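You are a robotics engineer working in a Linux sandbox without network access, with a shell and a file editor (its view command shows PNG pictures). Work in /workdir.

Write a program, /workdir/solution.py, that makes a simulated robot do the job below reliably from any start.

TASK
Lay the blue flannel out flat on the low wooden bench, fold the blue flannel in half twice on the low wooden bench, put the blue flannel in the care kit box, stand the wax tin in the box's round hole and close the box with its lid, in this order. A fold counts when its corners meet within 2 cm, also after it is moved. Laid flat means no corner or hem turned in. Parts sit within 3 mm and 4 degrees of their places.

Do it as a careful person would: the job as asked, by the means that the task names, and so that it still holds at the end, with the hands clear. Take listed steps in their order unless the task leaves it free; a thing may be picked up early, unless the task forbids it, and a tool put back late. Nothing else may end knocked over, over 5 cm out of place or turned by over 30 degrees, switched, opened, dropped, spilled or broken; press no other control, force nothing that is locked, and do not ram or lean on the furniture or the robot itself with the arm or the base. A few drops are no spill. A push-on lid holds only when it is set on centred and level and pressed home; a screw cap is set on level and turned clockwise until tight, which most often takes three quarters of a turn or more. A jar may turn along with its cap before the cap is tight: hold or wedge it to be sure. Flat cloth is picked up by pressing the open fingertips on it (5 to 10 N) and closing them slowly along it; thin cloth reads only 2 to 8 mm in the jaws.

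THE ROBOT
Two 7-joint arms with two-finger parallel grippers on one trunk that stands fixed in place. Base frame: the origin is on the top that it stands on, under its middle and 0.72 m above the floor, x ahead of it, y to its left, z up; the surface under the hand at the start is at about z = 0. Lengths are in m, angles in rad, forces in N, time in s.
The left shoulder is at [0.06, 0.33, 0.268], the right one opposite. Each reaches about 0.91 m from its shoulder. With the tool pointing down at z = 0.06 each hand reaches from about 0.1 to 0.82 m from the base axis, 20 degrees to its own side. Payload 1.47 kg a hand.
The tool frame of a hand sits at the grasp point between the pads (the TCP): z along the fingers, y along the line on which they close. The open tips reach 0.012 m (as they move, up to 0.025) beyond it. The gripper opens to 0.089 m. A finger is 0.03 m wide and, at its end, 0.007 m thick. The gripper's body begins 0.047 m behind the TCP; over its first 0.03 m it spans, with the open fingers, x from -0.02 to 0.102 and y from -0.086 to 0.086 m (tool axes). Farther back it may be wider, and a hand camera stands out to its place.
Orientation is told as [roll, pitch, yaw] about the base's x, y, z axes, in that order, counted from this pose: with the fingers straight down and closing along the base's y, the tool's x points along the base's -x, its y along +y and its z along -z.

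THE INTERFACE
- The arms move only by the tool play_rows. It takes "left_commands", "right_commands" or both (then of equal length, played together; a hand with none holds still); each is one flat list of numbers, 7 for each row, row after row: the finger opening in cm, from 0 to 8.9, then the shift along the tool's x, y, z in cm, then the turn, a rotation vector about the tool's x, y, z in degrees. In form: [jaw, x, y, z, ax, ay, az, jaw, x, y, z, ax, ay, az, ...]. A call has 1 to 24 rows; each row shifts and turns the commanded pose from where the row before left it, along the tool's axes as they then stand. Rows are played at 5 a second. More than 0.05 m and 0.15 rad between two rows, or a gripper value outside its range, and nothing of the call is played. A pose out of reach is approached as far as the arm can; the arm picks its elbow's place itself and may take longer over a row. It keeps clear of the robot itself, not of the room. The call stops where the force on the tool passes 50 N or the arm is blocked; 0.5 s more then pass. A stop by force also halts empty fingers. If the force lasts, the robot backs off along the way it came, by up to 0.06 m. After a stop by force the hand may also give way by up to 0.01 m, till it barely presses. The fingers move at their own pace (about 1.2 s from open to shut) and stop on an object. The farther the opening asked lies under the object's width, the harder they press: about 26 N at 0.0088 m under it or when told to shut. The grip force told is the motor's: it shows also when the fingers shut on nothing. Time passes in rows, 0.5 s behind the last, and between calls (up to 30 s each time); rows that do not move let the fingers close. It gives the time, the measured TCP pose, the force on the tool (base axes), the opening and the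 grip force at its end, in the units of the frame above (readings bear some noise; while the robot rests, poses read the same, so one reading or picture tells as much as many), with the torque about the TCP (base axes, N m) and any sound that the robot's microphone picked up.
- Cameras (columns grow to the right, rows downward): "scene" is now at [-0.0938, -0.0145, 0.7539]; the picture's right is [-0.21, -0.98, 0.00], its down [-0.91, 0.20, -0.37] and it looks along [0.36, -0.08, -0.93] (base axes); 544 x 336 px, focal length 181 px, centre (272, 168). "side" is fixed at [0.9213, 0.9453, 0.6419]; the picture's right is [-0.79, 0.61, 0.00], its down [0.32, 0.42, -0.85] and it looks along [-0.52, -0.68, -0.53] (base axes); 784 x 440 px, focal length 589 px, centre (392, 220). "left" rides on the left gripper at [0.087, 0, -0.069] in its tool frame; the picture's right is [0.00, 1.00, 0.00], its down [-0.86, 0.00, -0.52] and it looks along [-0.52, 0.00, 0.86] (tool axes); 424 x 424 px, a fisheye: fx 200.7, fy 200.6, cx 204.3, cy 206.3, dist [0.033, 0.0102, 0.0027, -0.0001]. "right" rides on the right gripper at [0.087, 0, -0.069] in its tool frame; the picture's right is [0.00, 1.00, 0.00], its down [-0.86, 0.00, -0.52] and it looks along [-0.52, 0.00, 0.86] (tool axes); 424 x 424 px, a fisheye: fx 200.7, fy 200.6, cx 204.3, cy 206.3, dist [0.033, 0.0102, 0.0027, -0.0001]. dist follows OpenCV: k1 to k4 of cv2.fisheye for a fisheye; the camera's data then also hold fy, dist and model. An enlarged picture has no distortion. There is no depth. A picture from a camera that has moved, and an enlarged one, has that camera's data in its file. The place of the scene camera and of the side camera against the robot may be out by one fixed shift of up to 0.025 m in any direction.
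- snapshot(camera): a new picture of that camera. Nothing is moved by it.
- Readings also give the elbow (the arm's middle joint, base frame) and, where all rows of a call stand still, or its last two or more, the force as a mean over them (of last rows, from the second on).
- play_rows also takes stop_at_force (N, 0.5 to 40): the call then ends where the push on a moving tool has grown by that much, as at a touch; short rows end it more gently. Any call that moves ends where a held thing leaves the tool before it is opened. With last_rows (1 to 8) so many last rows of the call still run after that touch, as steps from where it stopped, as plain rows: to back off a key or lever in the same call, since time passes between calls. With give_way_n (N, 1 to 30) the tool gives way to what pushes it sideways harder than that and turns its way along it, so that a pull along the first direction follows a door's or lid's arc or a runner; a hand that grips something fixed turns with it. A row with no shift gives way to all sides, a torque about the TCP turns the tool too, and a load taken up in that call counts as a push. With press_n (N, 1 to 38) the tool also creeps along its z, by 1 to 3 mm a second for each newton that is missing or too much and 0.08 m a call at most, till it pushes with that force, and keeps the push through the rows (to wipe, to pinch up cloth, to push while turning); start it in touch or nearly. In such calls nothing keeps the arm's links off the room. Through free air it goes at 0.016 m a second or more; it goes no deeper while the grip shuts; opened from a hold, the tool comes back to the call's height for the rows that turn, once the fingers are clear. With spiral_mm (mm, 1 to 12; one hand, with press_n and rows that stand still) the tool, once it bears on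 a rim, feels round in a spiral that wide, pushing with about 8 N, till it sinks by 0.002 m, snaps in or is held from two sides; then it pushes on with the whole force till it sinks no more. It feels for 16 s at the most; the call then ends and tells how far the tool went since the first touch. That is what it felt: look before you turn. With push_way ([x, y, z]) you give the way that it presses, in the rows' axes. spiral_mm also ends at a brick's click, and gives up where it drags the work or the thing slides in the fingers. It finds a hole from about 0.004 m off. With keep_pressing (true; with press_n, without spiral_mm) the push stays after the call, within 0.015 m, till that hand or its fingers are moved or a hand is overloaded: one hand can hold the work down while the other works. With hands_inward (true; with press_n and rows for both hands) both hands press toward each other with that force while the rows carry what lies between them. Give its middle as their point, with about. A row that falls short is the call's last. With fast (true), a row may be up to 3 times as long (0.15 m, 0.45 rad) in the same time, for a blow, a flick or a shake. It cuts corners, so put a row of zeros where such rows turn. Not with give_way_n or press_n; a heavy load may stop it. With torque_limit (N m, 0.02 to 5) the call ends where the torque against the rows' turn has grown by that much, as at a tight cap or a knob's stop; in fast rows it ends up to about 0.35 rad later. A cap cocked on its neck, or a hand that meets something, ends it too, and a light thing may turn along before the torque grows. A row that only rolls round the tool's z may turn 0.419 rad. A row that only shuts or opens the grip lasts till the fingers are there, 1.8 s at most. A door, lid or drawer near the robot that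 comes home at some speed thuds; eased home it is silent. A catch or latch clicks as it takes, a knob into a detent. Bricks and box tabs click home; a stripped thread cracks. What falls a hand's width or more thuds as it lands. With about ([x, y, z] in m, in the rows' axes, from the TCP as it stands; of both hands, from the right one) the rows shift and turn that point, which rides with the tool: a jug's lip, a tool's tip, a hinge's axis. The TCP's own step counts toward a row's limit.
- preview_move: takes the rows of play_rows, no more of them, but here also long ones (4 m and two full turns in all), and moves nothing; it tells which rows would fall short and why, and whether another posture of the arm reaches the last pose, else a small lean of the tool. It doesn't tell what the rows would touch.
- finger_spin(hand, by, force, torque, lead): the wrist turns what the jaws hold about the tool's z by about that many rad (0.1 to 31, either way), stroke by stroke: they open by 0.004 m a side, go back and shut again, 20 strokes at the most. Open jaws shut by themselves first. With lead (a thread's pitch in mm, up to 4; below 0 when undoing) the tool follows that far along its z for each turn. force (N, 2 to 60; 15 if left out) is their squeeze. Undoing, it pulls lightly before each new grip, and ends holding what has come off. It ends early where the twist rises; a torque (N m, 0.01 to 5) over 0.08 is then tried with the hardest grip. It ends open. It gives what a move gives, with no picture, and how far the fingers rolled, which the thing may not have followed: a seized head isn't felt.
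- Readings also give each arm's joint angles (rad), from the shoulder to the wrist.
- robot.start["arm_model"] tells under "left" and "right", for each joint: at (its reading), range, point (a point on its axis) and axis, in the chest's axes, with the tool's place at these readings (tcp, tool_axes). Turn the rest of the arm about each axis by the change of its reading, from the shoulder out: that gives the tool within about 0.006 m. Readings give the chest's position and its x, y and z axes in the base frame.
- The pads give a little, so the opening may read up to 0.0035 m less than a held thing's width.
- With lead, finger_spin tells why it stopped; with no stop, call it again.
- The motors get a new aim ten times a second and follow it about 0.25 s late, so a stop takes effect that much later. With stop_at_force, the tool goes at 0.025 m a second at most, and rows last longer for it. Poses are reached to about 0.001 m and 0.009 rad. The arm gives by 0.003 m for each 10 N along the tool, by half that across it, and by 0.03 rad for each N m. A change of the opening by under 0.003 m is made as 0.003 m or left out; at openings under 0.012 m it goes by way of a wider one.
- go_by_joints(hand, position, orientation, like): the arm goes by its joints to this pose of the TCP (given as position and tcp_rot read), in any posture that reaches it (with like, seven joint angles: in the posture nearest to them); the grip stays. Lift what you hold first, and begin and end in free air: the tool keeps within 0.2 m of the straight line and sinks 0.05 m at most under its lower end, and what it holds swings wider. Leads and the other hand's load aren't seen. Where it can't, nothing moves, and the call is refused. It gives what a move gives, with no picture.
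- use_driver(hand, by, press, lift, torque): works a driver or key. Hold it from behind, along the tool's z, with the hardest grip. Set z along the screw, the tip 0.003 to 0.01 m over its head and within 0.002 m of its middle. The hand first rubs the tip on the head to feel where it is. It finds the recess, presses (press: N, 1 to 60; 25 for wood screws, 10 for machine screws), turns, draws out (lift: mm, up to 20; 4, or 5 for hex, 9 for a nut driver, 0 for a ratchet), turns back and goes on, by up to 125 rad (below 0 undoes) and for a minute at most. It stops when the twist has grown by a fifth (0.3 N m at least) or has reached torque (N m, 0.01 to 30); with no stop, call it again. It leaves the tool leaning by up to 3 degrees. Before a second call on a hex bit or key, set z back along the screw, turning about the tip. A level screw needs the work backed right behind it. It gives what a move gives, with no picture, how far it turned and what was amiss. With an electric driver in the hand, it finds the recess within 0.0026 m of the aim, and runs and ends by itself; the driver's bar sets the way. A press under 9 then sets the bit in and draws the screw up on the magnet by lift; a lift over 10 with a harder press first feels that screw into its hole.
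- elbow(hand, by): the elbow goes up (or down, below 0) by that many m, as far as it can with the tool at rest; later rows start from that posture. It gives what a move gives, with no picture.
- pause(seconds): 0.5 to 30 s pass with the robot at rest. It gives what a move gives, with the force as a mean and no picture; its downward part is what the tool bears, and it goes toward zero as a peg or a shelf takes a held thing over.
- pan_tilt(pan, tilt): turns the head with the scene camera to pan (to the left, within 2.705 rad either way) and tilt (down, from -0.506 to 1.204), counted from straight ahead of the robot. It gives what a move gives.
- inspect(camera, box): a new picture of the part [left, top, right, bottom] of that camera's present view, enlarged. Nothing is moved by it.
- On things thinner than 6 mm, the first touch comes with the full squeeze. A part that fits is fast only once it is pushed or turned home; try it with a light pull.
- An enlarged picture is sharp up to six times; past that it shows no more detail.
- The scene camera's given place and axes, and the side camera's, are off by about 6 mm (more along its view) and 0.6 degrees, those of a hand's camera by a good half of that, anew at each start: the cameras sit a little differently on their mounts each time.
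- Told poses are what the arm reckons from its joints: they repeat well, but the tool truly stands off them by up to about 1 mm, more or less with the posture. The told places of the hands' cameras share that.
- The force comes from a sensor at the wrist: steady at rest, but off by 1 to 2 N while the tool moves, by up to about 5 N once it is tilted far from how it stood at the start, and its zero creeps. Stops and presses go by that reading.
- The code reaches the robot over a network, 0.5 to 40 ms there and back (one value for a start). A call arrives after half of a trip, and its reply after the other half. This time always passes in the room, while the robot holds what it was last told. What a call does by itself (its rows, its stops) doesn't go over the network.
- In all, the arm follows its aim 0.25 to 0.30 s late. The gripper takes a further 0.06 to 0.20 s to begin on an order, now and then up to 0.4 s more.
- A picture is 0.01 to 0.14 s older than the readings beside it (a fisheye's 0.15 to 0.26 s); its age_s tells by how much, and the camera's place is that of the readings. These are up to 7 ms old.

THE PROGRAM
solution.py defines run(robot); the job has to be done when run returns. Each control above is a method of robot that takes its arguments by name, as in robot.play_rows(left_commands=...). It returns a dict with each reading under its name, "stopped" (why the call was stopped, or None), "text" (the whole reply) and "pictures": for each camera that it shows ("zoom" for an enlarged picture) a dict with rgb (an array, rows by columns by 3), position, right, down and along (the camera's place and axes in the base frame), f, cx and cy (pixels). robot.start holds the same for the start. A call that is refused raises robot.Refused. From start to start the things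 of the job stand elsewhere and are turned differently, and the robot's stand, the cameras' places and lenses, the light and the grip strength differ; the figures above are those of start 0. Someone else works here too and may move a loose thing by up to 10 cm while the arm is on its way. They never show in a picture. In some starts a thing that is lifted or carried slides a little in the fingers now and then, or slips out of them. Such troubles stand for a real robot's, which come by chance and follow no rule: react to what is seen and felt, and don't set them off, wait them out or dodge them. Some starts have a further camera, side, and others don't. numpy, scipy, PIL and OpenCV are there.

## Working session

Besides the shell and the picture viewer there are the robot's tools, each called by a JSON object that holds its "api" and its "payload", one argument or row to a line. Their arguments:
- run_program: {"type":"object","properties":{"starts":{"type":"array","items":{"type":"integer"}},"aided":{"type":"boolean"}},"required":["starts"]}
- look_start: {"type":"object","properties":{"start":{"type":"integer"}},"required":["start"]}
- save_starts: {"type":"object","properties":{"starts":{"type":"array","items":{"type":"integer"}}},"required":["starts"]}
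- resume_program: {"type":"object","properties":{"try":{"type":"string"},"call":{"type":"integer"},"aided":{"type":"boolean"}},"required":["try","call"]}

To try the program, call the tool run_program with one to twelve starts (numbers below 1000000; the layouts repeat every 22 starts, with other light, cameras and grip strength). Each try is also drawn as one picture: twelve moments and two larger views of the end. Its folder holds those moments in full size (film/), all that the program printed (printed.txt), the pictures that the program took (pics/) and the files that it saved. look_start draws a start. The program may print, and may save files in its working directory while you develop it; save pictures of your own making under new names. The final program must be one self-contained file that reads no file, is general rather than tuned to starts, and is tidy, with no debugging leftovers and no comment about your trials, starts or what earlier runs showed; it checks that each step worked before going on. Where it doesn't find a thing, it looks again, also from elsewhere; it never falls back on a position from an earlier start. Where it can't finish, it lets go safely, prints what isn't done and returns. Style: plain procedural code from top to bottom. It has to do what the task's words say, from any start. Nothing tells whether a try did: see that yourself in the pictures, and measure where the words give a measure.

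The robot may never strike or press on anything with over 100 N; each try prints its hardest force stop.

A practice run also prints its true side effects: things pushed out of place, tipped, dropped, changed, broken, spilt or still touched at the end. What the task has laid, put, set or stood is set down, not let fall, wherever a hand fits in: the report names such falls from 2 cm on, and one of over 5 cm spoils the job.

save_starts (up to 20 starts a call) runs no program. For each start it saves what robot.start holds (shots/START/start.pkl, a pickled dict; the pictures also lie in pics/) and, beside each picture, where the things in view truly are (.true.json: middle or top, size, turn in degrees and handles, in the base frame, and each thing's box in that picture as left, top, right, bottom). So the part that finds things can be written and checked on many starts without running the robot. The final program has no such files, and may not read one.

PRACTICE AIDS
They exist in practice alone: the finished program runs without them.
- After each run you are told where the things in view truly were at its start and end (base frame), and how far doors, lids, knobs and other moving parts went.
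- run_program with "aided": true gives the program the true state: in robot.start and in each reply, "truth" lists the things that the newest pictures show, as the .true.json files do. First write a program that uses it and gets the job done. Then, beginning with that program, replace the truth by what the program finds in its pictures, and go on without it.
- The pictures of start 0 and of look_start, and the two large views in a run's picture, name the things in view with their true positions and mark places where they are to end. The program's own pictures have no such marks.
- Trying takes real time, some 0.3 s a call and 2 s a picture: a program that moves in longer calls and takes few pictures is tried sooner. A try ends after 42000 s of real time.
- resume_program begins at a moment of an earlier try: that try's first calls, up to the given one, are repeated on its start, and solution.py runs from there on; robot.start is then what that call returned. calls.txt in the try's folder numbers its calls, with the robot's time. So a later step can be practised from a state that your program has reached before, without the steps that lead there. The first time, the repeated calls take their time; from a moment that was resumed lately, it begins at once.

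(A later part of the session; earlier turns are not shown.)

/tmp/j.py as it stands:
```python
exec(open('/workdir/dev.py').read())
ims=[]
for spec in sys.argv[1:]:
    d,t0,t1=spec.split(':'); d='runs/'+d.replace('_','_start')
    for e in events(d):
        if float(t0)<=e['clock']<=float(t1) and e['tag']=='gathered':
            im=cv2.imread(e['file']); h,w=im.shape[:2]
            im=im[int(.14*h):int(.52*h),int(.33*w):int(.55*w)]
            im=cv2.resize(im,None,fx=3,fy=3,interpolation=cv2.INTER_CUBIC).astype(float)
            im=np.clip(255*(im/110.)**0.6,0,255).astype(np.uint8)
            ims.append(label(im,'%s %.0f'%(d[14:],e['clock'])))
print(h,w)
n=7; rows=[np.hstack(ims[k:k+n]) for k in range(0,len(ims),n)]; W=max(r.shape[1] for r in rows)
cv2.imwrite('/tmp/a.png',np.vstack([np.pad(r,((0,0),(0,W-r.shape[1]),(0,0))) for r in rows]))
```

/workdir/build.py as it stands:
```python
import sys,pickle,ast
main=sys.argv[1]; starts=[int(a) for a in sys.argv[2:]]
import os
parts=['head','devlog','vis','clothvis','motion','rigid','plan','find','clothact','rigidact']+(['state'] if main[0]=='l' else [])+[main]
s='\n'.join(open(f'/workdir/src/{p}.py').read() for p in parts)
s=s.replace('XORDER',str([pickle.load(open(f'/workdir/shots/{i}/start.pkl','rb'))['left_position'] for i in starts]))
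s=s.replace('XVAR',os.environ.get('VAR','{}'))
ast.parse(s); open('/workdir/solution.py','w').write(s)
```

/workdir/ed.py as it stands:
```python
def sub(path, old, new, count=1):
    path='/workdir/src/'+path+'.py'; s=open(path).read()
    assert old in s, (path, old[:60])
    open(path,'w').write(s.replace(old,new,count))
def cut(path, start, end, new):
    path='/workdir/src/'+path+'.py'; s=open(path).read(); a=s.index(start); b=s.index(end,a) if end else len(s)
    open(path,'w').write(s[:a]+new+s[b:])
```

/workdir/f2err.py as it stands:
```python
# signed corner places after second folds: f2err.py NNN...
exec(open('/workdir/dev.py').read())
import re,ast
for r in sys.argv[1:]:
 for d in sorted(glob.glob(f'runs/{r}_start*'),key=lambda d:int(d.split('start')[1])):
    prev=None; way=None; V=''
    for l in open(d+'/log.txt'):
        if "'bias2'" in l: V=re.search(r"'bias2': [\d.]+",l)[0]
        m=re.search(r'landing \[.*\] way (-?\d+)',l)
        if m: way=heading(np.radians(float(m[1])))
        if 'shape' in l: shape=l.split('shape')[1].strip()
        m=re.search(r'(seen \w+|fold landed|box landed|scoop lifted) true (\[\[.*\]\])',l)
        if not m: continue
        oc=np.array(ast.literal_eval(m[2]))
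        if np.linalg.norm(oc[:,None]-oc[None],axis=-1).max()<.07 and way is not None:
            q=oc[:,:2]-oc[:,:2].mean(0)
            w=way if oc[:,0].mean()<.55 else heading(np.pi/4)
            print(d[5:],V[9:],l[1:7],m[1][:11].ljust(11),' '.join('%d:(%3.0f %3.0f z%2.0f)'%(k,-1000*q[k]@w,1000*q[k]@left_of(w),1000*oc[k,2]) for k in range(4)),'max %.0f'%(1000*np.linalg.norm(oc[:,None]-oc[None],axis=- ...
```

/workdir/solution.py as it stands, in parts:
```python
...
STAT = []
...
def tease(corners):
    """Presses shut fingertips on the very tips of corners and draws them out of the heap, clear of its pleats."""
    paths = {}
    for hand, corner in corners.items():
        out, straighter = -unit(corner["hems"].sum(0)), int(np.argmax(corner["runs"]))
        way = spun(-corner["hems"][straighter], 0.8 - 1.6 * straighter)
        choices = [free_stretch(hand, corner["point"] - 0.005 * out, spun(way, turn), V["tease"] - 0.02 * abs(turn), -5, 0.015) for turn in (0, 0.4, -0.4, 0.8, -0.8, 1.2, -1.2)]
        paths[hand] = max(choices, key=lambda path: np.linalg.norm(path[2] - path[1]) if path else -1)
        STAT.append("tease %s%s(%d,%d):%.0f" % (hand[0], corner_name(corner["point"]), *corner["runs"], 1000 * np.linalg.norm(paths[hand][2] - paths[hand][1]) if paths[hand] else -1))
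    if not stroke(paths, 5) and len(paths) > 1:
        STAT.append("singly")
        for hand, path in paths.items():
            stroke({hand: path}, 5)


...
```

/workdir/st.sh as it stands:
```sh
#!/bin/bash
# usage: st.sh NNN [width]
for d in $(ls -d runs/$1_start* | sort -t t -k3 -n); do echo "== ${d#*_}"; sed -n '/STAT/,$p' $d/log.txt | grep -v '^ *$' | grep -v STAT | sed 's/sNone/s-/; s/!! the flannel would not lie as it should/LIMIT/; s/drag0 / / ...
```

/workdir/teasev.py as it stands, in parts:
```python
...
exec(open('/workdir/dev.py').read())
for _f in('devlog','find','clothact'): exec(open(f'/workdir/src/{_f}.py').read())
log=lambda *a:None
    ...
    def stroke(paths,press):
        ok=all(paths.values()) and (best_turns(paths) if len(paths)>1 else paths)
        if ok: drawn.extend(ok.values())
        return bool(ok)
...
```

View /tmp/a.png

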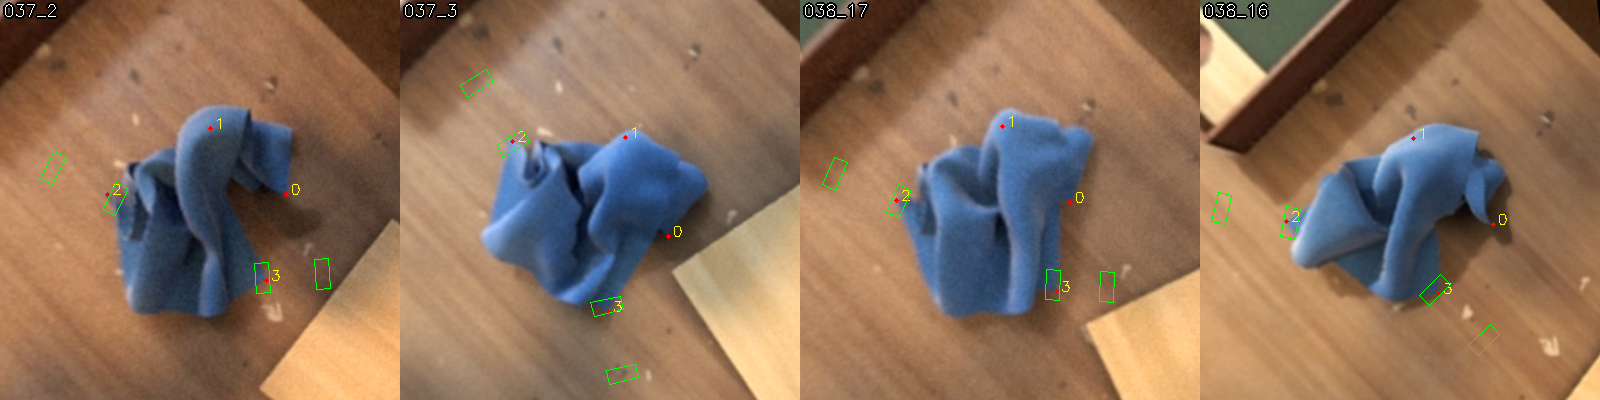

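```bash
cd /workdir && cat > /tmp/e.py <<'EOF'
from ed import *
M='clothact'
sub(M,'''    if not stroke(paths, 5) and len(paths) > 1:
''','''    if len(paths) > 1 and all(paths.values()):
        before, after = (np.linalg.norm((paths["left"][k] - paths["right"][k])[:2]) for k in (1, 2))
        share = np.clip((0.272 - before) / max(after - before, 0.001), 0.4, 1)
        STAT.append("share%.2f" % share)
        paths = {hand: [*path[:2], path[1] + share * (path[2] - path[1])] for hand, path in paths.items()}
    if not stroke(paths, 5) and len(paths) > 1:
''')
EOF
PYTHONPATH=. python3 /tmp/e.py && python3 teasev.py 4 037_2 037_3 038_17 038_16 && python3 build.py e7 2 3 6 9 10 13 15 16 17 18 19 21 && python3 -c "import ast;ast.parse(open('solution.py').read())"
```

```text
037_2 pair(l2 r3*)drag0 tease l2(40,24):70 tease r3(60,44):60 share0.86
037_3 pair(l2* r3)drag0 tease l2(60,30):70 tease r3(60,18):70 share0.61
038_17 pair(l2* r3)drag27 tease l2(60,20):70 tease r3(60,16):54 share0.81
038_16 pair(l2* r3)drag42 tease l2(26,58):70 tease r3(60,50):70 share0.84
```

{"api": "run_program", "payload": {
  "starts": [2,3,6,9,10,13,15,16,17,18,19,21],
  "aided": true
}}

```text
start 2: the program ran to its end; ended at 424 s after 279 calls; force stops 0; side effects: none; picture: runs/039_start2/film.png
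truly, at the start (base frame, m): blue flannel middle [0.432, 0.044, 0.019], its own corners [[0.438, -0.043, 0.002], [0.503, 0.033, 0.002], [0.438, 0.136, 0.011], [0.352, -0.022, 0.003]], 28% lying open; low wooden bench top [0.297, 0.17, 0.0], turned 45.0 degrees; care kit box inside top [0.711, 0.23, 0.005], turned 45.0 degrees; red wax tin middle [0.129, -0.005, 0.016], turned 31.0 degrees; maple box lid middle [0.242, -0.192, 0.018], turned -38.0 degrees; care kit box middle [0.686, 0.254, 0.022], turned 45.0 degrees
truly, at the end (base frame, m): blue flannel middle [0.701, 0.229, 0.009], its own corners [[0.598, 0.224, 0.01], [0.601, 0.226, 0.008], [0.602, 0.231, 0.007], [0.608, 0.24, 0.011]], 28% lying open; low wooden bench top [0.297, 0.17, 0.0], turned 45.0 degrees; care kit box inside top [0.711, 0.23, 0.005], turned 45.0 degrees; red wax tin middle [0.616, 0.324, 0.021], turned -10.0 degrees; maple box lid middle [0.242, -0.192, 0.018], turned -38.0 degrees; care kit box middle [0.686, 0.254, 0.022], turned 45.0 degrees
k 0
real 2340

start 3: the program ran to its end; ended at 444 s after 293 calls; force stops 0; side effects: none; picture: runs/039_start3/film.png
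truly, at the start (base frame, m): blue flannel middle [0.4, 0.069, 0.018], its own corners [[0.364, 0.0, 0.001], [0.463, 0.044, 0.002], [0.459, 0.157, 0.008], [0.289, 0.061, 0.003]], 29% lying open; low wooden bench top [0.297, 0.17, 0.0], turned 45.0 degrees; care kit box inside top [0.711, 0.23, 0.005], turned 45.0 degrees; red wax tin middle [0.145, -0.007, 0.016], turned 48.0 degrees; maple box lid middle [0.27, -0.169, 0.018], turned 124.0 degrees
truly, at the end (base frame, m): blue flannel middle [0.38, 0.21, 0.007], its own corners [[0.392, 0.415, 0.001], [0.394, 0.191, 0.001], [0.413, 0.043, 0.001], [0.428, 0.156, 0.001]], 35% lying open; low wooden bench top [0.297, 0.17, 0.0], turned 45.0 degrees; care kit box inside top [0.712, 0.23, 0.005], turned 45.0 degrees; red wax tin middle [0.145, -0.007, 0.016], turned 48.0 degrees; maple box lid middle [0.27, -0.169, 0.018], turned 124.0 degrees; care kit box middle [0.687, 0.255, 0.022], turned 45.0 degrees
k 1
real 2871

start 6: the program ran to its end; ended at 406 s after 275 calls; force stops 0; side effects: none; picture: runs/039_start6/film.png
truly, at the start (base frame, m): blue flannel middle [0.403, 0.004, 0.016], its own corners [[0.372, -0.074, 0.001], [0.463, -0.011, 0.002], [0.434, 0.118, 0.001], [0.284, -0.06, 0.001]], 35% lying open; low wooden bench top [0.332, 0.134, 0.0], turned 45.0 degrees; care kit box inside top [0.746, 0.194, 0.005], turned 45.0 degrees; red wax tin middle [0.157, -0.056, 0.016], turned 46.0 degrees; maple box lid middle [0.31, -0.206, 0.019], turned 157.0 degrees
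truly, at the end (base frame, m): blue flannel middle [0.427, 0.23, 0.005], its own corners [[0.402, 0.395, 0.001], [0.337, 0.104, 0.002], [0.338, 0.127, 0.001], [0.418, 0.389, 0.013]], 40% lying open; low wooden bench top [0.332, 0.134, 0.0], turned 45.0 degrees; care kit box inside top [0.746, 0.194, 0.005], turned 45.0 degrees; red wax tin middle [0.157, -0.056, 0.016], turned 46.0 degrees; maple box lid middle [0.31, -0.206, 0.018], turned 157.0 degrees
k 2
real 2846

start 9: the program ran to its end; ended at 453 s after 308 calls; force stops 0; side effects: none; picture: runs/039_start9/film.png
truly, at the start (base frame, m): blue flannel middle [0.452, 0.018, 0.017], its own corners [[0.446, -0.073, 0.01], [0.518, 0.008, 0.001], [0.46, 0.121, 0.001], [0.353, -0.056, 0.002]], 30% lying open; low wooden bench top [0.297, 0.17, 0.0], turned 45.0 degrees; care kit box inside top [0.711, 0.23, 0.005], turned 45.0 degrees; red wax tin middle [0.13, -0.007, 0.016], turned 59.0 degrees; maple box lid middle [0.264, -0.189, 0.018], turned -18.0 degrees; care kit box middle [0.686, 0.254, 0.022], turned 45.0 degrees
truly, at the end (base frame, m): blue flannel middle [0.341, 0.185, 0.005], its own corners [[0.313, 0.364, 0.013], [0.144, 0.176, 0.004], [0.338, -0.001, 0.001], [0.518, 0.229, 0.001]], 86% lying open; low wooden bench top [0.297, 0.17, 0.0], turned 45.0 degrees; care kit box inside top [0.711, 0.23, 0.005], turned 45.0 degrees; red wax tin middle [0.13, -0.007, 0.016], turned 59.0 degrees; maple box lid middle [0.264, -0.189, 0.018], turned -18.0 degrees; care kit box middle [0.686, 0.254, 0.022], turned 45.0 degrees
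k 3
real 2999

start 10: the program ran to its end; ended at 414 s after 276 calls; force stops 0; side effects: none; picture: runs/039_start10/film.png
truly, at the start (base frame, m): blue flannel middle [0.425, 0.058, 0.017], its own corners [[0.41, -0.025, 0.001], [0.492, 0.045, 0.002], [0.458, 0.158, 0.017], [0.316, -0.005, 0.004]], 32% lying open; low wooden bench top [0.297, 0.099, 0.0], turned 45.0 degrees; care kit box inside top [0.711, 0.159, 0.005], turned 45.0 degrees; red wax tin middle [0.132, -0.084, 0.016], turned 35.0 degrees; maple box lid middle [0.3, -0.265, 0.018], turned 140.0 degrees; care kit box middle [0.686, 0.184, 0.022], turned 45.0 degrees
truly, at the end (base frame, m): blue flannel middle [0.698, 0.162, 0.009], its own corners [[0.594, 0.158, 0.009], [0.6, 0.158, 0.008], [0.598, 0.164, 0.007], [0.607, 0.172, 0.015]], 26% lying open; low wooden bench top [0.297, 0.099, 0.0], turned 45.0 degrees; care kit box inside top [0.711, 0.159, 0.005], turned 45.0 degrees; red wax tin middle [0.132, -0.084, 0.016], turned 35.0 degrees; maple box lid middle [0.301, -0.272, 0.018], turned 139.0 degrees
k 4
real 2855

start 13: the program ran to its end; ended at 387 s after 263 calls; force stops 0; side effects: none; picture: runs/039_start13/film.png
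truly, at the start (base frame, m): blue flannel middle [0.359, 0.099, 0.017], its own corners [[0.329, 0.005, 0.008], [0.42, 0.082, 0.002], [0.388, 0.195, 0.003], [0.251, 0.062, 0.002]], 28% lying open; low wooden bench top [0.297, 0.17, 0.0], turned 45.0 degrees; care kit box inside top [0.711, 0.23, 0.005], turned 45.0 degrees; red wax tin middle [0.126, -0.011, 0.016], turned 74.0 degrees; maple box lid middle [0.22, -0.223, 0.018], turned 43.0 degrees
truly, at the end (base frame, m): blue flannel middle [0.704, 0.23, 0.009], its own corners [[0.603, 0.232, 0.009], [0.608, 0.23, 0.008], [0.607, 0.239, 0.006], [0.607, 0.228, 0.013]], 27% lying open; low wooden bench top [0.297, 0.17, 0.0], turned 45.0 degrees; care kit box inside top [0.711, 0.23, 0.005], turned 45.0 degrees; red wax tin middle [0.617, 0.325, 0.021], turned 31.0 degrees; maple box lid middle [0.686, 0.255, 0.056], turned 45.0 degrees; care kit box middle [0.686, 0.254, 0.022], turned 45.0 degrees
k 5
real 2141

start 15: the program ran to its end; ended at 407 s after 304 calls; force stops 0; side effects: none; picture: runs/039_start15/film.png
truly, at the start (base frame, m): blue flannel middle [0.386, 0.048, 0.017], its own corners [[0.338, -0.012, 0.004], [0.444, 0.015, 0.002], [0.451, 0.122, 0.014], [0.267, 0.028, 0.005]], 29% lying open; low wooden bench top [0.297, 0.17, 0.0], turned 45.0 degrees; care kit box inside top [0.711, 0.23, 0.005], turned 45.0 degrees; red wax tin middle [0.126, -0.04, 0.016], turned 70.0 degrees; maple box lid middle [0.284, -0.179, 0.018], turned 112.0 degrees
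truly, at the end (base frame, m): blue flannel middle [0.391, 0.276, 0.016], its own corners [[0.422, 0.188, 0.002], [0.421, 0.228, 0.019], [0.512, 0.215, 0.001], [0.389, 0.235, 0.005]], 23% lying open; low wooden bench top [0.297, 0.17, 0.0], turned 45.0 degrees; care kit box inside top [0.711, 0.23, 0.005], turned 45.0 degrees; red wax tin middle [0.126, -0.04, 0.016], turned 70.0 degrees; maple box lid middle [0.284, -0.179, 0.018], turned 112.0 degrees; care kit box middle [0.686, 0.254, 0.022], turned 45.0 degrees
k 6
real 2709

start 16: the program ran to its end; ended at 422 s after 267 calls; force stops 0; side effects: none; picture: runs/039_start16/film.png
truly, at the start (base frame, m): blue flannel middle [0.466, 0.123, 0.018], its own corners [[0.442, 0.03, 0.017], [0.528, 0.11, 0.002], [0.445, 0.237, 0.001], [0.373, 0.084, 0.002]], 25% lying open; low wooden bench top [0.297, 0.17, 0.0], turned 45.0 degrees; care kit box inside top [0.711, 0.23, 0.005], turned 45.0 degrees; red wax tin middle [0.122, -0.017, 0.016], turned 72.0 degrees; maple box lid middle [0.218, -0.18, 0.018], turned 143.0 degrees
truly, at the end (base frame, m): blue flannel middle [0.7, 0.234, 0.009], its own corners [[0.596, 0.229, 0.011], [0.597, 0.228, 0.009], [0.602, 0.237, 0.007], [0.621, 0.249, 0.023]], 26% lying open; low wooden bench top [0.297, 0.17, 0.0], turned 45.0 degrees; care kit box inside top [0.713, 0.233, 0.005], turned 45.0 degrees; red wax tin middle [0.618, 0.33, 0.021], turned 30.0 degrees; maple box lid middle [0.688, 0.258, 0.056], turned -135.0 degrees; care kit box middle [0.688, 0.258, 0.022], turned 45.0 degrees
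k 7
real 2431

start 17: the program ran to its end; ended at 427 s after 293 calls; force stops 0; side effects: none; picture: runs/039_start17/film.png
truly, at the start (base frame, m): blue flannel middle [0.455, 0.062, 0.017], its own corners [[0.452, -0.009, 0.001], [0.529, 0.059, 0.002], [0.454, 0.166, 0.004], [0.364, 0.005, 0.003]], 30% lying open; low wooden bench top [0.297, 0.17, 0.0], turned 45.0 degrees; care kit box inside top [0.711, 0.23, 0.005], turned 45.0 degrees; red wax tin middle [0.112, -0.021, 0.016], turned 51.0 degrees; maple box lid middle [0.25, -0.18, 0.018], turned 116.0 degrees
truly, at the end (base frame, m): blue flannel middle [0.382, 0.225, 0.01], its own corners [[0.467, 0.416, 0.001], [0.415, 0.22, 0.001], [0.298, 0.069, 0.001], [0.426, 0.226, 0.001]], 35% lying open; low wooden bench top [0.297, 0.17, 0.0], turned 45.0 degrees; care kit box inside top [0.711, 0.23, 0.005], turned 45.0 degrees; red wax tin middle [0.112, -0.021, 0.016], turned 51.0 degrees; maple box lid middle [0.25, -0.181, 0.018], turned 116.0 degrees; care kit box middle [0.686, 0.254, 0.022], turned 45.0 degrees
k 8
real 2884

start 18: the program ran to its end; ended at 441 s after 302 calls; force stops 0; side effects: none; picture: runs/039_start18/film.png
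truly, at the start (base frame, m): blue flannel middle [0.408, 0.036, 0.02], its own corners [[0.391, -0.051, 0.009], [0.468, 0.023, 0.003], [0.429, 0.147, 0.001], [0.32, -0.008, 0.003]], 30% lying open; low wooden bench top [0.297, 0.17, 0.0], turned 45.0 degrees; care kit box inside top [0.711, 0.23, 0.005], turned 45.0 degrees; red wax tin middle [0.12, -0.018, 0.016], turned 53.0 degrees; maple box lid middle [0.208, -0.213, 0.018], turned -135.0 degrees
truly, at the end (base frame, m): blue flannel middle [0.317, 0.185, 0.004], its own corners [[0.426, 0.286, 0.001], [0.236, 0.065, 0.001], [0.254, 0.04, 0.003], [0.459, 0.252, 0.002]], 44% lying open; low wooden bench top [0.297, 0.17, 0.0], turned 45.0 degrees; care kit box inside top [0.711, 0.23, 0.005], turned 45.0 degrees; red wax tin middle [0.12, -0.018, 0.016], turned 53.0 degrees; maple box lid middle [0.208, -0.213, 0.018], turned -135.0 degrees; care kit box middle [0.686, 0.254, 0.022], turned 45.0 degrees
k 9
real 2841

start 19: the program ran to its end; ended at 363 s after 229 calls; force stops 0; side effects: none; picture: runs/039_start19/film.png
truly, at the start (base frame, m): blue flannel middle [0.397, 0.089, 0.02], its own corners [[0.34, 0.014, 0.004], [0.447, 0.05, 0.002], [0.472, 0.181, 0.001], [0.303, 0.084, 0.003]], 30% lying open; low wooden bench top [0.297, 0.17, 0.0], turned 45.0 degrees; care kit box inside top [0.711, 0.23, 0.005], turned 45.0 degrees; red wax tin middle [0.146, -0.015, 0.016], turned 47.0 degrees; maple box lid middle [0.211, -0.225, 0.018], turned 46.0 degrees
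truly, at the end (base frame, m): blue flannel middle [0.706, 0.233, 0.009], its own corners [[0.603, 0.232, 0.009], [0.61, 0.229, 0.008], [0.607, 0.233, 0.006], [0.614, 0.245, 0.012]], 27% lying open; low wooden bench top [0.297, 0.17, 0.0], turned 45.0 degrees; care kit box inside top [0.711, 0.23, 0.005], turned 45.0 degrees; red wax tin middle [0.615, 0.325, 0.021], turned 8.0 degrees; maple box lid middle [0.685, 0.255, 0.056], turned 45.0 degrees; care kit box middle [0.686, 0.255, 0.022], turned 45.0 degrees
k 10
real 2434

start 21: the program ran to its end; ended at 379 s after 237 calls; force stops 0; side effects: none; picture: runs/039_start21/film.png
truly, at the start (base frame, m): blue flannel middle [0.394, 0.021, 0.018], its own corners [[0.355, -0.051, 0.008], [0.46, -0.01, 0.002], [0.412, 0.144, 0.001], [0.301, -0.01, 0.003]], 28% lying open; low wooden bench top [0.297, 0.17, 0.0], turned 45.0 degrees; care kit box inside top [0.711, 0.23, 0.005], turned 45.0 degrees; red wax tin middle [0.124, -0.025, 0.016], turned 36.0 degrees; maple box lid middle [0.22, -0.213, 0.018], turned -141.0 degrees
truly, at the end (base frame, m): blue flannel middle [0.706, 0.232, 0.009], its own corners [[0.604, 0.232, 0.008], [0.608, 0.231, 0.007], [0.606, 0.239, 0.006], [0.618, 0.241, 0.012]], 27% lying open; low wooden bench top [0.297, 0.17, 0.0], turned 45.0 degrees; care kit box inside top [0.711, 0.23, 0.005], turned 45.0 degrees; red wax tin middle [0.617, 0.325, 0.021], turned 2.0 degrees; maple box lid middle [0.687, 0.254, 0.056], turned -135.0 degrees; care kit box middle [0.686, 0.254, 0.022], turned 45.0 degrees
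k 11
real 2589
```

```bash
cd /workdir && cp -r src src_039 && ./st.sh 039 280; python3 f2err.py 039 | grep -v -E "scoop|box landed|fold landed"
```

```text
== start2
 28s s- a0.28 [ 89 100] o0.28 z64: (l2* r3) tease l2(42,24):60 tease r3(60,44):52 share1.00 
 66s s- a0.31 [ 90 103] o0.32 z56: (l2* r3) tease l2(28,16):60 
 92s s- a0.38 [102 124 179 222] o0.38 z53: (l2* r3) (24,60)z0.2 l2.8 (56,34)z-0.2 r2.8 span281 
 165s s- a0.98 D8/13 [272 289 290 295] o0.97 z15: hem0 301 lx:44/rx:21 
 186s s- a0.99 D16/15 [284 288 294 294] o0.98 z10: hem1 283 lx:35/rx:35 
 210s s0 a1.01 D8/7 [289 294 295 296] o0.99 z7: diag 13 in45 pull6.8 
 230s s- a1.00 D-6/-7 [285 293 295 296] o0.97 z7: hem2 292 l1:8/r0:30 
 250s s0 a1.00 D-9/-11 [288 293 296 296] o0.98 z7: diag 20 in45 pull6.2 
 272s s0 a1.01 D-1/-4 [291 294 296 297] o0.99 z6: way-56 turn-15 tip0.35 l2.8/r2.8 sym-131,-133,127,132 l2.8/r2.8 
 312s s1 a0.52 [2 3] o0.51 z11: hem l way12 turn-22 tip0.55 
   g45 l5.3/r3.2 sym130,-133,-134,131 l5.3/r3.2 
 346s s2 a0.28 [11] o0.27 z20: l10.1 l9.5 l10.5 
 371s s2 a0.26 [19] o0.28 z34: @373
 l52.2 held x7.8 z-11.0 s1.20/1.17 touch10.5 spiral3.4 top36.4 tin off0.7 @422
== start3
 30s s- a0.30 [ 97 108] o0.29 z58: (l2* r3) tease l2(60,30):80 tease r3(60,16):80 share0.53 
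 64s s- a0.36 [116 121 135 214] o0.34 z52: (l2* rx)drag212 tease l2(24,46):80 
 93s s- a0.39 [106 123 182 187] o0.37 z47: (l2* r3) (26,60)z1.4 l2.9 (48,52)z0.5 r2.9 span286 
 170s s- a0.95 D24/14 [275 277 290 292] o0.92 z21: hem0 305 lx:45/rx:41 
 192s s0 a1.01 D14/15 [286 289 294 295] o0.98 z7: diag 13 in45 pull9.2 
 215s s0 a1.03 D-1/-1 [290 293 296 296] o1.00 z6: way-153 turn67 tip0.35 l2.9/r2.9 sym-131,-131,126,131 l2.9/r2.9 
 262s s1 a0.53 [2 5] o0.52 z8: hem l way108 turn-7 tip0.55 
   g45 l2.9/r4.0 sym-131,130,135,-137 
   g70 l3.6/r4.0 sym-115,114,120,-119 l3.6/r4.0 
 324s s- a0.29 [43] o0.28 z30: shake l2.9 
 361s s- a0.35 [ 49 110] o0.34 z26: (l0* rx)drag57 tease l0(28,56):80 
 389s s- a0.36 [ 48 118] o0.36 z22: (l0* rx)drag98 (60,60)z-1.2 l2.9 !! no second corner can be taken LIMIT
== start6
 30s s- a0.35 [ 89 111] o0.35 z52: (l2* rx)drag180 tease l2(60,30):60 
 57s s- a0.35 [ 90 111] o0.35 z54: (l2* rx)drag142 (32,44)z-0.5 l2.7 (lx* r3) (48,60)z0.4 r2.7 span286 
 142s s- a0.95 D25/19 [272 282 290 293] o0.94 z17: hem0 304 lx:43/rx:8 
 164s s0 a0.98 D21/22 [287 289 290 294] o0.97 z7: diag 13 in45 pull11.6 
 183s s0 a1.01 D2/3 [290 293 296 296] o1.00 z6: diag 13 in45 pull5.3 
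 202s s0 a1.00 D-1/-1 [290 292 295 295] o0.99 z6: way-54 turn-15 tip0.35 l2.7/r2.7 sym-129,-131,126,132 l2.7/r2.7 
 243s s1 a0.52 [2 4] o0.51 z11: hem l way6 turn-30 tip0.55 
   g45 l2.5/r4.0 sym141,-130,-131,131 
   g70 l4.0/r4.5 sym123,-109,-111,115 l4.0/r4.5 
 300s s- a0.28 [35] o0.27 z28: shake l3.5 
 337s s- a0.38 [16 17] o0.38 z42: (l0* r1) tease l0(60,16):60 tease r1(60,16):60 share0.40 
 372s s- a0.39 [18 20] o0.39 z34: (l0* r1) tease l0(60,16):60 tease r1(60,30):60 share0.40 LIMIT
== start9
 27s s- a0.30 [ 95 109] o0.30 z62: (l2* rx)drag169 tease l2(38,32):80 
 55s s- a0.35 [108 109] o0.36 z46: (l2* r3) (60,60)z0.5 l2.9 (60,60)z-0.1 r2.3 span286 
 122s s- a0.96 D24/19 [275 284 288 295] o0.96 z12: hem0 302 lx:36/rx:31 
 143s s- a0.98 D24/22 [285 287 294 294] o0.98 z6: hem1 288 lx:32/rx:32 
 164s s0 a0.99 D18/17 [291 291 292 294] o0.98 z7: diag 13 in45 pull9.9 
 183s s0 a0.99 D-1/-3 [291 293 293 295] o0.99 z7: way-54 turn-15 tip0.35 l2.9/r2.9 sym-129,-133,126,129 l2.9/r2.9 
 224s s1 a0.52 [2 4] o0.51 z11: hem l way6 turn-30 tip0.55 
   g45 l5.2/r2.9 sym134,-130,-133,132 l5.2/r2.9 
 265s s2 a0.27 [12] o0.26 z20: l7.5 l4.3 l4.3 
 289s s- a0.25 [14] o0.26 z26: shake l3.5 
 327s s- a0.40 [13 31] o0.40 z37: (l3 r2*) tease l3(16,60):80 tease r2(16,60):80 share0.40 
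 360s s- a0.43 [49 63] o0.44 z41: (l0* r1) tease l0(60,16):72 
 388s s- a0.44 [40 70] o0.44 z29: (l0* r1) (60,16)z0.5 l2.9 (60,42)z0.4 r2.0 span262 LIMIT
== start10
 29s s- a0.33 [ 96 108] o0.32 z53: (l2 r3*) tease l2(60,34):60 tease r3(60,46):60 share0.59 
 66s s- a0.35 [111 115] o0.35 z49: (l2* r3) tease l2(28,30):46 
 92s s- a0.34 [112 113] o0.33 z48: (l2* r3) (28,16)z1.3 l2.7 (60,40)z-0.1 r2.7 span281 
 165s s- a0.87 D20/20 [258 283 290 293] o0.86 z21: hem0 284 lx:38/rx:10 
 187s s- a0.90 D28/30 [265 290 293 296] o0.90 z20: (l1* r0) (60,60)z0.3 l2.7 (60,60)z-0.3 r2.4 span276 
 258s s- a0.99 D10/13 [285 289 289 298] o0.98 z11: hem0 295 lx:38/rx:38 
 279s s0 a1.01 D9/12 [294 294 295 296] o0.99 z8: diag 13 in45 pull8.3 
 300s s0 a1.00 D-6/-3 [291 294 294 296] o0.98 z9: way-62 turn-15 tip0.35 l4.0/r2.7 sym-128,-131,126,134 l2.7/r2.7 
 340s s1 a0.52 [ 2 12] o0.51 z19: hem l way5 turn-22 tip0.55 
   g45 l4.4/r4.0 sym130,-132,-133,131 l4.0/r4.0 
 382s s2 a0.27 [8] o0.27 z13: l11.2 l11.2 l10.8 
 409s s2 a0.26 [20] o0.26 z31: @411
== start13
 31s s- a0.29 [ 97 117] o0.28 z55: (l2* r3) tease l2(60,24):80 tease r3(60,46):80 share0.56 
 64s s- a0.37 [112 123 141 206] o0.36 z55: (l2* r3) (44,50)z0.1 l2.9 (60,60)z-0.1 r2.9 span286 
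 136s s- a0.98 D22/15 [276 284 289 295] o0.97 z15: hem0 306 lx:36/rx:36 
 156s s0 a1.00 D18/18 [288 288 295 295] o0.97 z7: diag 13 in45 pull10.2 
 175s s0 a1.02 D1/-0 [291 294 295 296] o1.00 z7: way-53 turn-7 tip0.35 l2.9/r2.9 sym-131,-130,127,130 l2.9/r2.9 
 214s s1 a0.53 [1 5] o0.51 z10: hem l way14 turn-22 tip0.55 
   g45 l4.4/r3.6 sym131,-132,-134,130 l4.4/r3.6 
 249s s2 a0.28 [11] o0.27 z19: l4.8 l4.0 l4.0 
 273s s2 a0.27 [13] o0.26 z21: @275
 l50.8 held x2.1 z-19.0 s1.04/1.16 touch-0.7 top36.1 tin off0.4 @316
 lid z48.4 t14.7 l0.0 !! the fingers missed lid z11.9 t0.6 l24.1 held x1.2 z0.8 a-0.2 s1.00 touch0.1 lid z49.6 t0.3 top47.4 pressed47.4 @385
== start15
 30s s- a0.29 [ 81 108] o0.29 z58: (l2* rx)drag212 tease l2(60,20):60 
 58s s- a0.34 [ 91 107] o0.34 z45: (l2* rx)drag202 tease l2(60,16):60 
 85s s- a0.37 [110 118] o0.38 z40: (l2* rx)drag216 (60,50)z0.2 l2.8 (lx* r0) (60,20)z2.2 r2.1 span291 
 179s s- a0.42 [119 166 207 247] o0.43 z47: (l1* rx)drag236 (60,60)z0.3 l2.3 (lx* r0) (60,54)z0.5 r2.3 span270 
 253s s- a0.98 D28/11 [275 276 285 292] o0.97 z15: (lx r0*)drag513 (60,60)z0.3 r2.8 !! no second corner can be taken 
 339s s- a0.61 [143 248 265 282] o0.61 z23: shake l3.2 
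 375s s- a0.24 [41 43] o0.24 z63: (lx r0*)drag222 tease r0(38,30):60 LIMIT
== start16
 30s s- a0.25 [ 89 118] o0.25 z54: (l2* r3)drag42 tease l2(24,58):80 
 59s s- a0.34 [ 93 116] o0.35 z44: (l2* r3) (60,60)z0.3 l2.7 (60,56)z-0.2 r2.7 span276 
 124s s- a0.97 D27/14 [277 284 285 289] o0.97 z14: hem0 299 lx:29/rx:45 
 145s s- a0.99 D25/14 [285 287 288 288] o0.98 z12: hem1 289 lx:31/r0:13 
 166s s- a1.00 D16/7 [284 290 293 297] o0.99 z12: hem2 294 l2:0/rx:29 
 190s s0 a1.00 D12/2 [288 289 293 296] o0.99 z12: diag 13 in45 pull5.2 
 211s s0 a1.01 D7/-1 [287 291 292 296] o1.00 z12: way-55 turn-15 tip0.35 l3.3/r2.7 sym-132,-133,127,124 l3.3/r2.7 
 251s s1 a0.52 [ 3 17] o0.51 z14: hem l way13 turn-22 tip0.55 
   g45 l4.5/r3.6 sym132,-133,-131,122 l4.5/r3.6 
 288s s2 a0.27 [21] o0.27 z19: l11.7 l11.1 l11.1 
 312s s2 a0.26 [35] o0.26 z34: @315
 l51.3 held x6.0 z-13.0 s1.13/0.94 touch7.7 spiral-4.9 top36.6 tin off3.4 @373
 lid z11.8 t0.7 l24.0 held x-1.0 z1.8 a0.1 s0.91 touch-0.6 lid z48.7 t0.1 top47.5 pressed47.5 @419
== start17
 28s s- a0.31 [ 89 103] o0.30 z50: (l2* r3)drag27 tease l2(60,20):60 tease r3(60,16):52 share0.97 
 62s s- a0.38 [129 133 170 224] o0.38 z57: (l2* rx)drag156 tease l2(60,20):60 
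 88s s- a0.49 [124 149 227 229] o0.48 z55: (l2* r3) (60,60)z-0.1 l2.3 (60,60)z-0.4 r2.6 span291 
 154s s- a0.96 D12/12 [268 277 288 297] o0.94 z16: hem0 309 lx:39/rx:27 
 173s s0 a1.01 D14/16 [287 289 294 297] o0.98 z8: diag 13 in45 pull9.5 
 192s s0 a1.02 D-2/-1 [289 294 294 296] o1.00 z7: way-155 turn67 tip0.35 l2.6/r2.6 sym-129,-130,125,131 l2.6/r2.6 
 237s s1 a0.52 [3 5] o0.52 z10: hem l way107 turn-7 tip0.55 
   g45 l2.3/r3.6 sym-129,132,132,-132 
   g70 l4.3/r4.0 sym-113,116,118,-126 l4.3/r4.0 
 297s s- a0.29 [32] o0.28 z17: shake l3.3 
 336s s- a0.41 [ 13 172 181 184] o0.41 z24: (l0* rx)drag19 tease l0(16,60):60 
 368s s- a0.42 [ 14 188 193 200] o0.42 z22: (lx r2*)drag116 (46,60)z-0.5 r2.3 !! no second corner can be taken LIMIT
== start18
 26s s- a0.30 [ 83 107] o0.30 z64: (l2* r3) tease l2(60,30):80 tease r3(60,40):80 share0.57 refused 
 61s s- a0.37 [ 97 111] o0.37 z54: (l2* r3) (60,48)z-0.3 l2.5 (60,60)z0.3 r2.8 span286 
 126s s- a0.97 D22/20 [278 280 284 295] o0.95 z16: hem0 305 lx:44/rx:44 
 146s s0 a1.00 D13/15 [285 289 293 295] o0.98 z9: diag 13 in45 pull9.2 
 165s s0 a1.02 D1/3 [292 293 295 296] o1.00 z7: diag 13 in45 pull5.4 
 184s s0 a1.01 D-5/-3 [290 291 294 295] o0.99 z7: way-58 turn-15 tip0.35 l2.8/r2.8 sym-131,-132,125,130 l2.8/r2.8 
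 224s s1 a0.52 [2 3] o0.51 z10: hem l way10 turn-22 tip0.55 
   g45 l2.8/r6.5 sym138,-142,-131,130 
   g70 l4.0/r4.3 sym117,-124,-116,96 l4.0/r3.7 
 281s s- a0.29 [76] o0.29 z35: shake l3.7 
 317s s- a0.31 [34 40] o0.30 z46: (l0* rx) tease l0(24,46):72 tease rx(36,60):80 share0.40 
 349s s- a0.33 [35 42] o0.33 z29: (lx* rx) tease lx(46,16):80 
 377s s- a0.35 [35 42] o0.35 z26: (lx* rx) (60,34)z0.2 l11.5 (48,60)z1.0 r2.8 span270 LIMIT
== start19
 31s s- a0.29 [ 79 113] o0.30 z62: (l2* r3) (60,60)z0.2 l2.7 (60,60)z0.4 r2.3 span281 
 101s s- a0.98 D19/14 [276 284 289 293] o0.96 z12: hem0 301 lx:46/rx:46 
 122s s0 a1.00 D15/12 [287 287 293 295] o0.97 z7: diag 13 in45 pull8.4 
 142s s0 a1.02 D3/1 [290 293 294 295] o1.00 z7: way-52 turn-7 tip0.35 l2.7/r2.7 sym-130,-130,125,130 l2.7/r2.7 
 181s s1 a0.52 [2 7] o0.51 z13: hem l way8 turn-30 tip0.55 
   g45 l3.2/r4.0 sym130,-131,-131,130 
   g70 l4.8/r5.3 sym117,-108,-110,115 l4.4/r4.8 
 245s s2 a0.27 [10] o0.27 z15: l4.8 l4.0 l4.0 
 269s s2 a0.26 [17] o0.27 z27: @271
 l51.7 held x2.1 z-15.0 s1.06/0.95 touch-1.0 top36.5 tin off0.5 @313
 lid z11.2 t1.1 l23.9 held x-0.3 z-1.2 a0.7 s1.00 touch1.5 lid z49.0 t0.5 top47.3 pressed47.3 @360
== start21
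 29s s- a0.28 [ 68 113] o0.28 z51: (l2* r3) (58,54)z-0.4 l2.4 (58,52)z0.0 r2.9 span270 
 102s s- a0.96 D19/23 [278 278 286 288] o0.96 z15: hem0 282 lx:36/rx:29 
 122s s0 a0.99 D18/21 [286 289 290 293] o0.98 z10: diag 13 in45 pull11.3 
 144s s0 a1.00 D-6/-2 [289 291 294 295] o0.98 z9: way-53 turn-7 tip0.35 l2.9/r2.9 sym-128,-131,125,133 l2.9/r2.9 
 183s s1 a0.51 [2 4] o0.50 z13: hem l way14 turn-22 tip0.55 
   g45 l3.2/r4.0 sym132,-130,-129,130 
   g70 l12.0/r4.3 sym121,-122,-120,119 
   g45 l3.6/r4.0 sym130,-131,-130,129 l3.6/r4.0 
 258s s2 a0.26 [12] o0.27 z14: l4.3 l4.0 l4.0 
 285s s2 a0.25 [17] o0.27 z23: @287
 l50.4 held x0.4 z-13.0 s1.00/0.93 touch0.3 top35.9 tin off0.3 @329
 lid z10.4 t0.7 l24.0 held x0.2 z0.5 a0.2 s1.00 touch0.2 lid z48.2 t0.3 top47.0 pressed47.0 @377
039_start2 0.0  345.9 seen 2      0:(  4   2 z 3) 1:(  1  -4 z 2) 2:( -7  -0 z 1) 3:(  2   2 z 7) max 11 566] rect 0.156 0.158 gap 0.0021
039_start2 0.0  370.8 seen 2      0:(  7  -1 z10) 1:(  4  -2 z 8) 2:( -0   1 z 7) 3:(-11   3 z11) max 19 556] rect 0.151 0.157 gap 0.0044
039_start3 0.0  323.5 seen None   0:(  1 -12 z12) 1:(-28   4 z 1) 2:( 12   4 z 1) 3:( 15   3 z 8) max 43 585] rect 0.157 0.169 gap 0.0135
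039_start6 0.0  299.7 seen None   0:( 14  -6 z 1) 1:( -1  -2 z 2) 2:(-18   7 z 2) 3:(  5   1 z 5) max 35 646] rect 0.160 0.165 gap 0.0076
039_start9 0.0  265.0 seen 2      0:(  4   1 z 6) 1:(  2  -3 z 4) 2:( -7   4 z 2) 3:(  1  -1 z 9) max 12 553] rect 0.154 0.156 gap 0.0101
039_start9 0.0  289.4 seen None   0:(  2   0 z11) 1:( -1  -1 z 9) 2:( -2   6 z 7) 3:(  1  -6 z14) max 14 499] rect 0.150 0.153 gap 0.0135
039_start10 0.0  382.4 seen 2      0:(  3   2 z 2) 1:( -2  -2 z 2) 2:( -4  -0 z 1) 3:(  2   0 z 7) max 8 54 ] rect 0.152 0.156 gap 0.0033
039_start10 0.0  409.1 seen 2      0:(  8   1 z 9) 1:(  3  -4 z 8) 2:(  1   2 z 7) 3:(-11   1 z15) max 20 547] rect 0.150 0.158 gap 0.0050
039_start13 0.0  248.7 seen 2      0:(  4   2 z 4) 1:(  1  -5 z 2) 2:( -6   4 z 2) 3:(  1  -1 z 9) max 11 572] rect 0.157 0.158 gap 0.0049
039_start13 0.0  272.8 seen 2      0:(  2   2 z 9) 1:(  0  -3 z 8) 2:( -5   4 z 6) 3:(  2  -4 z13) max 13 518] rect 0.152 0.157 gap 0.0072
039_start16 0.0  287.7 seen 2      0:(  4   3 z 5) 1:(  7  -0 z 3) 2:( -4   2 z 2) 3:( -6  -5 z19) max 21 533] rect 0.152 0.156 gap 0.0032
039_start16 0.0  312.5 seen 2      0:( 10   1 z11) 1:( 10   1 z 9) 2:(  1   2 z 7) 3:(-21  -3 z23) max 35 571] rect 0.150 0.158 gap 0.0061
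039_start17 0.0  297.0 seen None   0:( -0  -2 z14) 1:(-11  -4 z 1) 2:( -4  -4 z 1) 3:( 15  11 z 9) max 32 679] rect 0.160 0.170 gap 0.0146
039_start19 0.0  244.8 seen 2      0:(  3   4 z 3) 1:( -1  -5 z 2) 2:( -4   1 z 1) 3:(  2  -0 z 8) max 10 532] rect 0.152 0.156 gap 0.0038
039_start19 0.0  268.6 seen 2      0:(  5   2 z 9) 1:(  3  -5 z 8) 2:(  2  -1 z 6) 3:(-10   4 z12) max 17 493] rect 0.152 0.152 gap 0.0055
039_start21 0.0  257.6 seen 2      0:(  4   2 z 1) 1:(  2  -4 z 1) 2:( -7   4 z 1) 3:(  1  -2 z 8) max 12 538] rect 0.151 0.154 gap 0.0036
039_start21 0.0  284.7 seen 2      0:(  6   1 z 8) 1:(  5  -2 z 7) 2:( -0   4 z 6) 3:(-10  -3 z12) max 17 519] rect 0.152 0.153 gap 0.0059
```

```bash
cd /workdir && cat j.py; grep -h -E "twist|bite|gathered" runs/039_start6/log.txt | cut -c1-150 | sed -n 9,22p; python3 j.py 039_3:262:300 039_6:243:275 039_17:237:275 039_18:224:260 039_19:181:220 039_21:183:235 039_13:214:240 039_9:224:250
```

```text
exec(open('/workdir/dev.py').read())
import re
ims=[]
for spec in sys.argv[1:]:
    d,t0,t1=spec.split(':'); d='runs/'+d.replace('_','_start')
    W=[(float(m[1]),m[2][0],float(m[3])) for m in (re.match(r'\[ *([\d.]+) +\d+\] (?:bite|gathered) (\w+) .* w ([\d.]+)',l) for l in open(d+'/log.txt')) if m]
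    for e in events(d):
        if float(t0)<=e['clock']<=float(t1) and e['tag']=='gathered':
            im=cv2.imread(e['file']); h,w=im.shape[:2]
            im=im[int(.15*h):int(.47*h),int(.37*w):int(.51*w)]
            im=cv2.resize(im,None,fx=3.2,fy=3.2,interpolation=cv2.INTER_CUBIC).astype(float)
            im=np.clip(255*(im/110.)**0.6,0,255).astype(np.uint8)
            ws=[x for x in W if x[1]==e['camera'][0] and x[0]<=e['clock']+.05]
            ims.append(label(im,'%s %.0f %s%.1f'%(d[6:8]+'_'+d[14:],e['clock'],e['camera'][0],1000*ws[-1][2] if ws else 0)))
n=10; rows=[np.hstack(ims[k:k+n]) for k in range(0,len(ims),n)]; W=max(r.shape[1] for r in rows)
cv2.imwrite('/tmp/a.png',np.vstack([np.pad(r,((0,0),(0,W-r.shape[1]),(0,0))) for r in rows])); print(len(ims))
[ 225.6  1301] gathered right [ 0.2675  0.1013  0.0012 -2.243  -0.0008 -0.0058  0.    ] F [-0.8, 1.6, 6.9] w 0.0027 5.4 q [1.086, 0.37, 0.037, 2.213, 
[ 228.8  1346] bite left [ 0.4457  0.3131  0.1501 -2.508   0.0041  0.008   0.    ] F [0.3, -0.1, 0.2] w 0.0027 3.9 q [0.051, -0.206, -0.003, 2.419, -0
[ 228.8  1346] bite right [ 0.2285  0.15    0.1498 -2.505  -0.0062  0.0016  0.    ] F [0.0, 0.2, 0.2] w 0.0027 5.3 q [1.131, 0.188, 0.108, 1.967, -0.0
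[ 255.2  1507] twist {'left': np.float64(-0.1779424814581409), 'right': np.float64(0.08487144224997219)}
[ 256.5  1525] twist {'left': np.float64(0.022044388879846465), 'right': np.float64(0.22084337628649262)}
[ 266.5  1746] bite left [ 0.3822  0.1738  0.0022 -0.939  -0.0099  0.0101  0.    ] F [-0.2, -0.5, 7.5] w 0.0025 10.3 q [-0.051, 0.086, 0.482, 2.651, -
[ 266.5  1746] bite right [ 0.4566  0.072   0.0043 -4.0801  0.1965  0.1549  0.    ] F [-1.1, -0.5, 7.3] w 0.004 7.6 q [0.648, 0.586, 0.068, 1.854, 0.3
[ 266.5  1746] gathered left [ 0.3822  0.1738  0.0022 -0.939  -0.0099  0.0101  0.    ] F [-0.2, -0.5, 7.5] w 0.0025 10.3 q [-0.051, 0.086, 0.482, 2.65
[ 266.5  1746] gathered right [ 0.4566  0.072   0.0043 -4.0801  0.1965  0.1549  0.    ] F [-1.1, -0.5, 7.3] w 0.004 7.6 q [0.648, 0.586, 0.068, 1.854,
[ 277.0  1879] twist {'left': np.float64(0.026364958285281192), 'right': np.float64(0.15748546299766364)}
[ 278.2  1896] twist {'left': np.float64(-0.029539699124019565), 'right': np.float64(-0.013361960640786501)}
[ 282.6  1974] bite left [ 0.3836  0.1732  0.0022 -0.941  -0.0059 -0.0105  0.    ] F [0.5, 0.4, 6.8] w 0.004 23.6 q [-0.054, 0.082, 0.489, 2.66, -0.09
[ 282.6  1974] bite right [ 0.4586  0.0737  0.0043 -4.0864  0.2054  0.1461  0.    ] F [0.7, 0.8, 7.3] w 0.0045 22.9 q [0.654, 0.588, 0.063, 1.854, 0.3
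[ 282.6  1974] gathered left [ 0.3836  0.1732  0.0022 -0.941  -0.0059 -0.0105  0.    ] F [0.5, 0.4, 6.8] w 0.004 23.6 q [-0.054, 0.082, 0.489, 2.66, -
9
```

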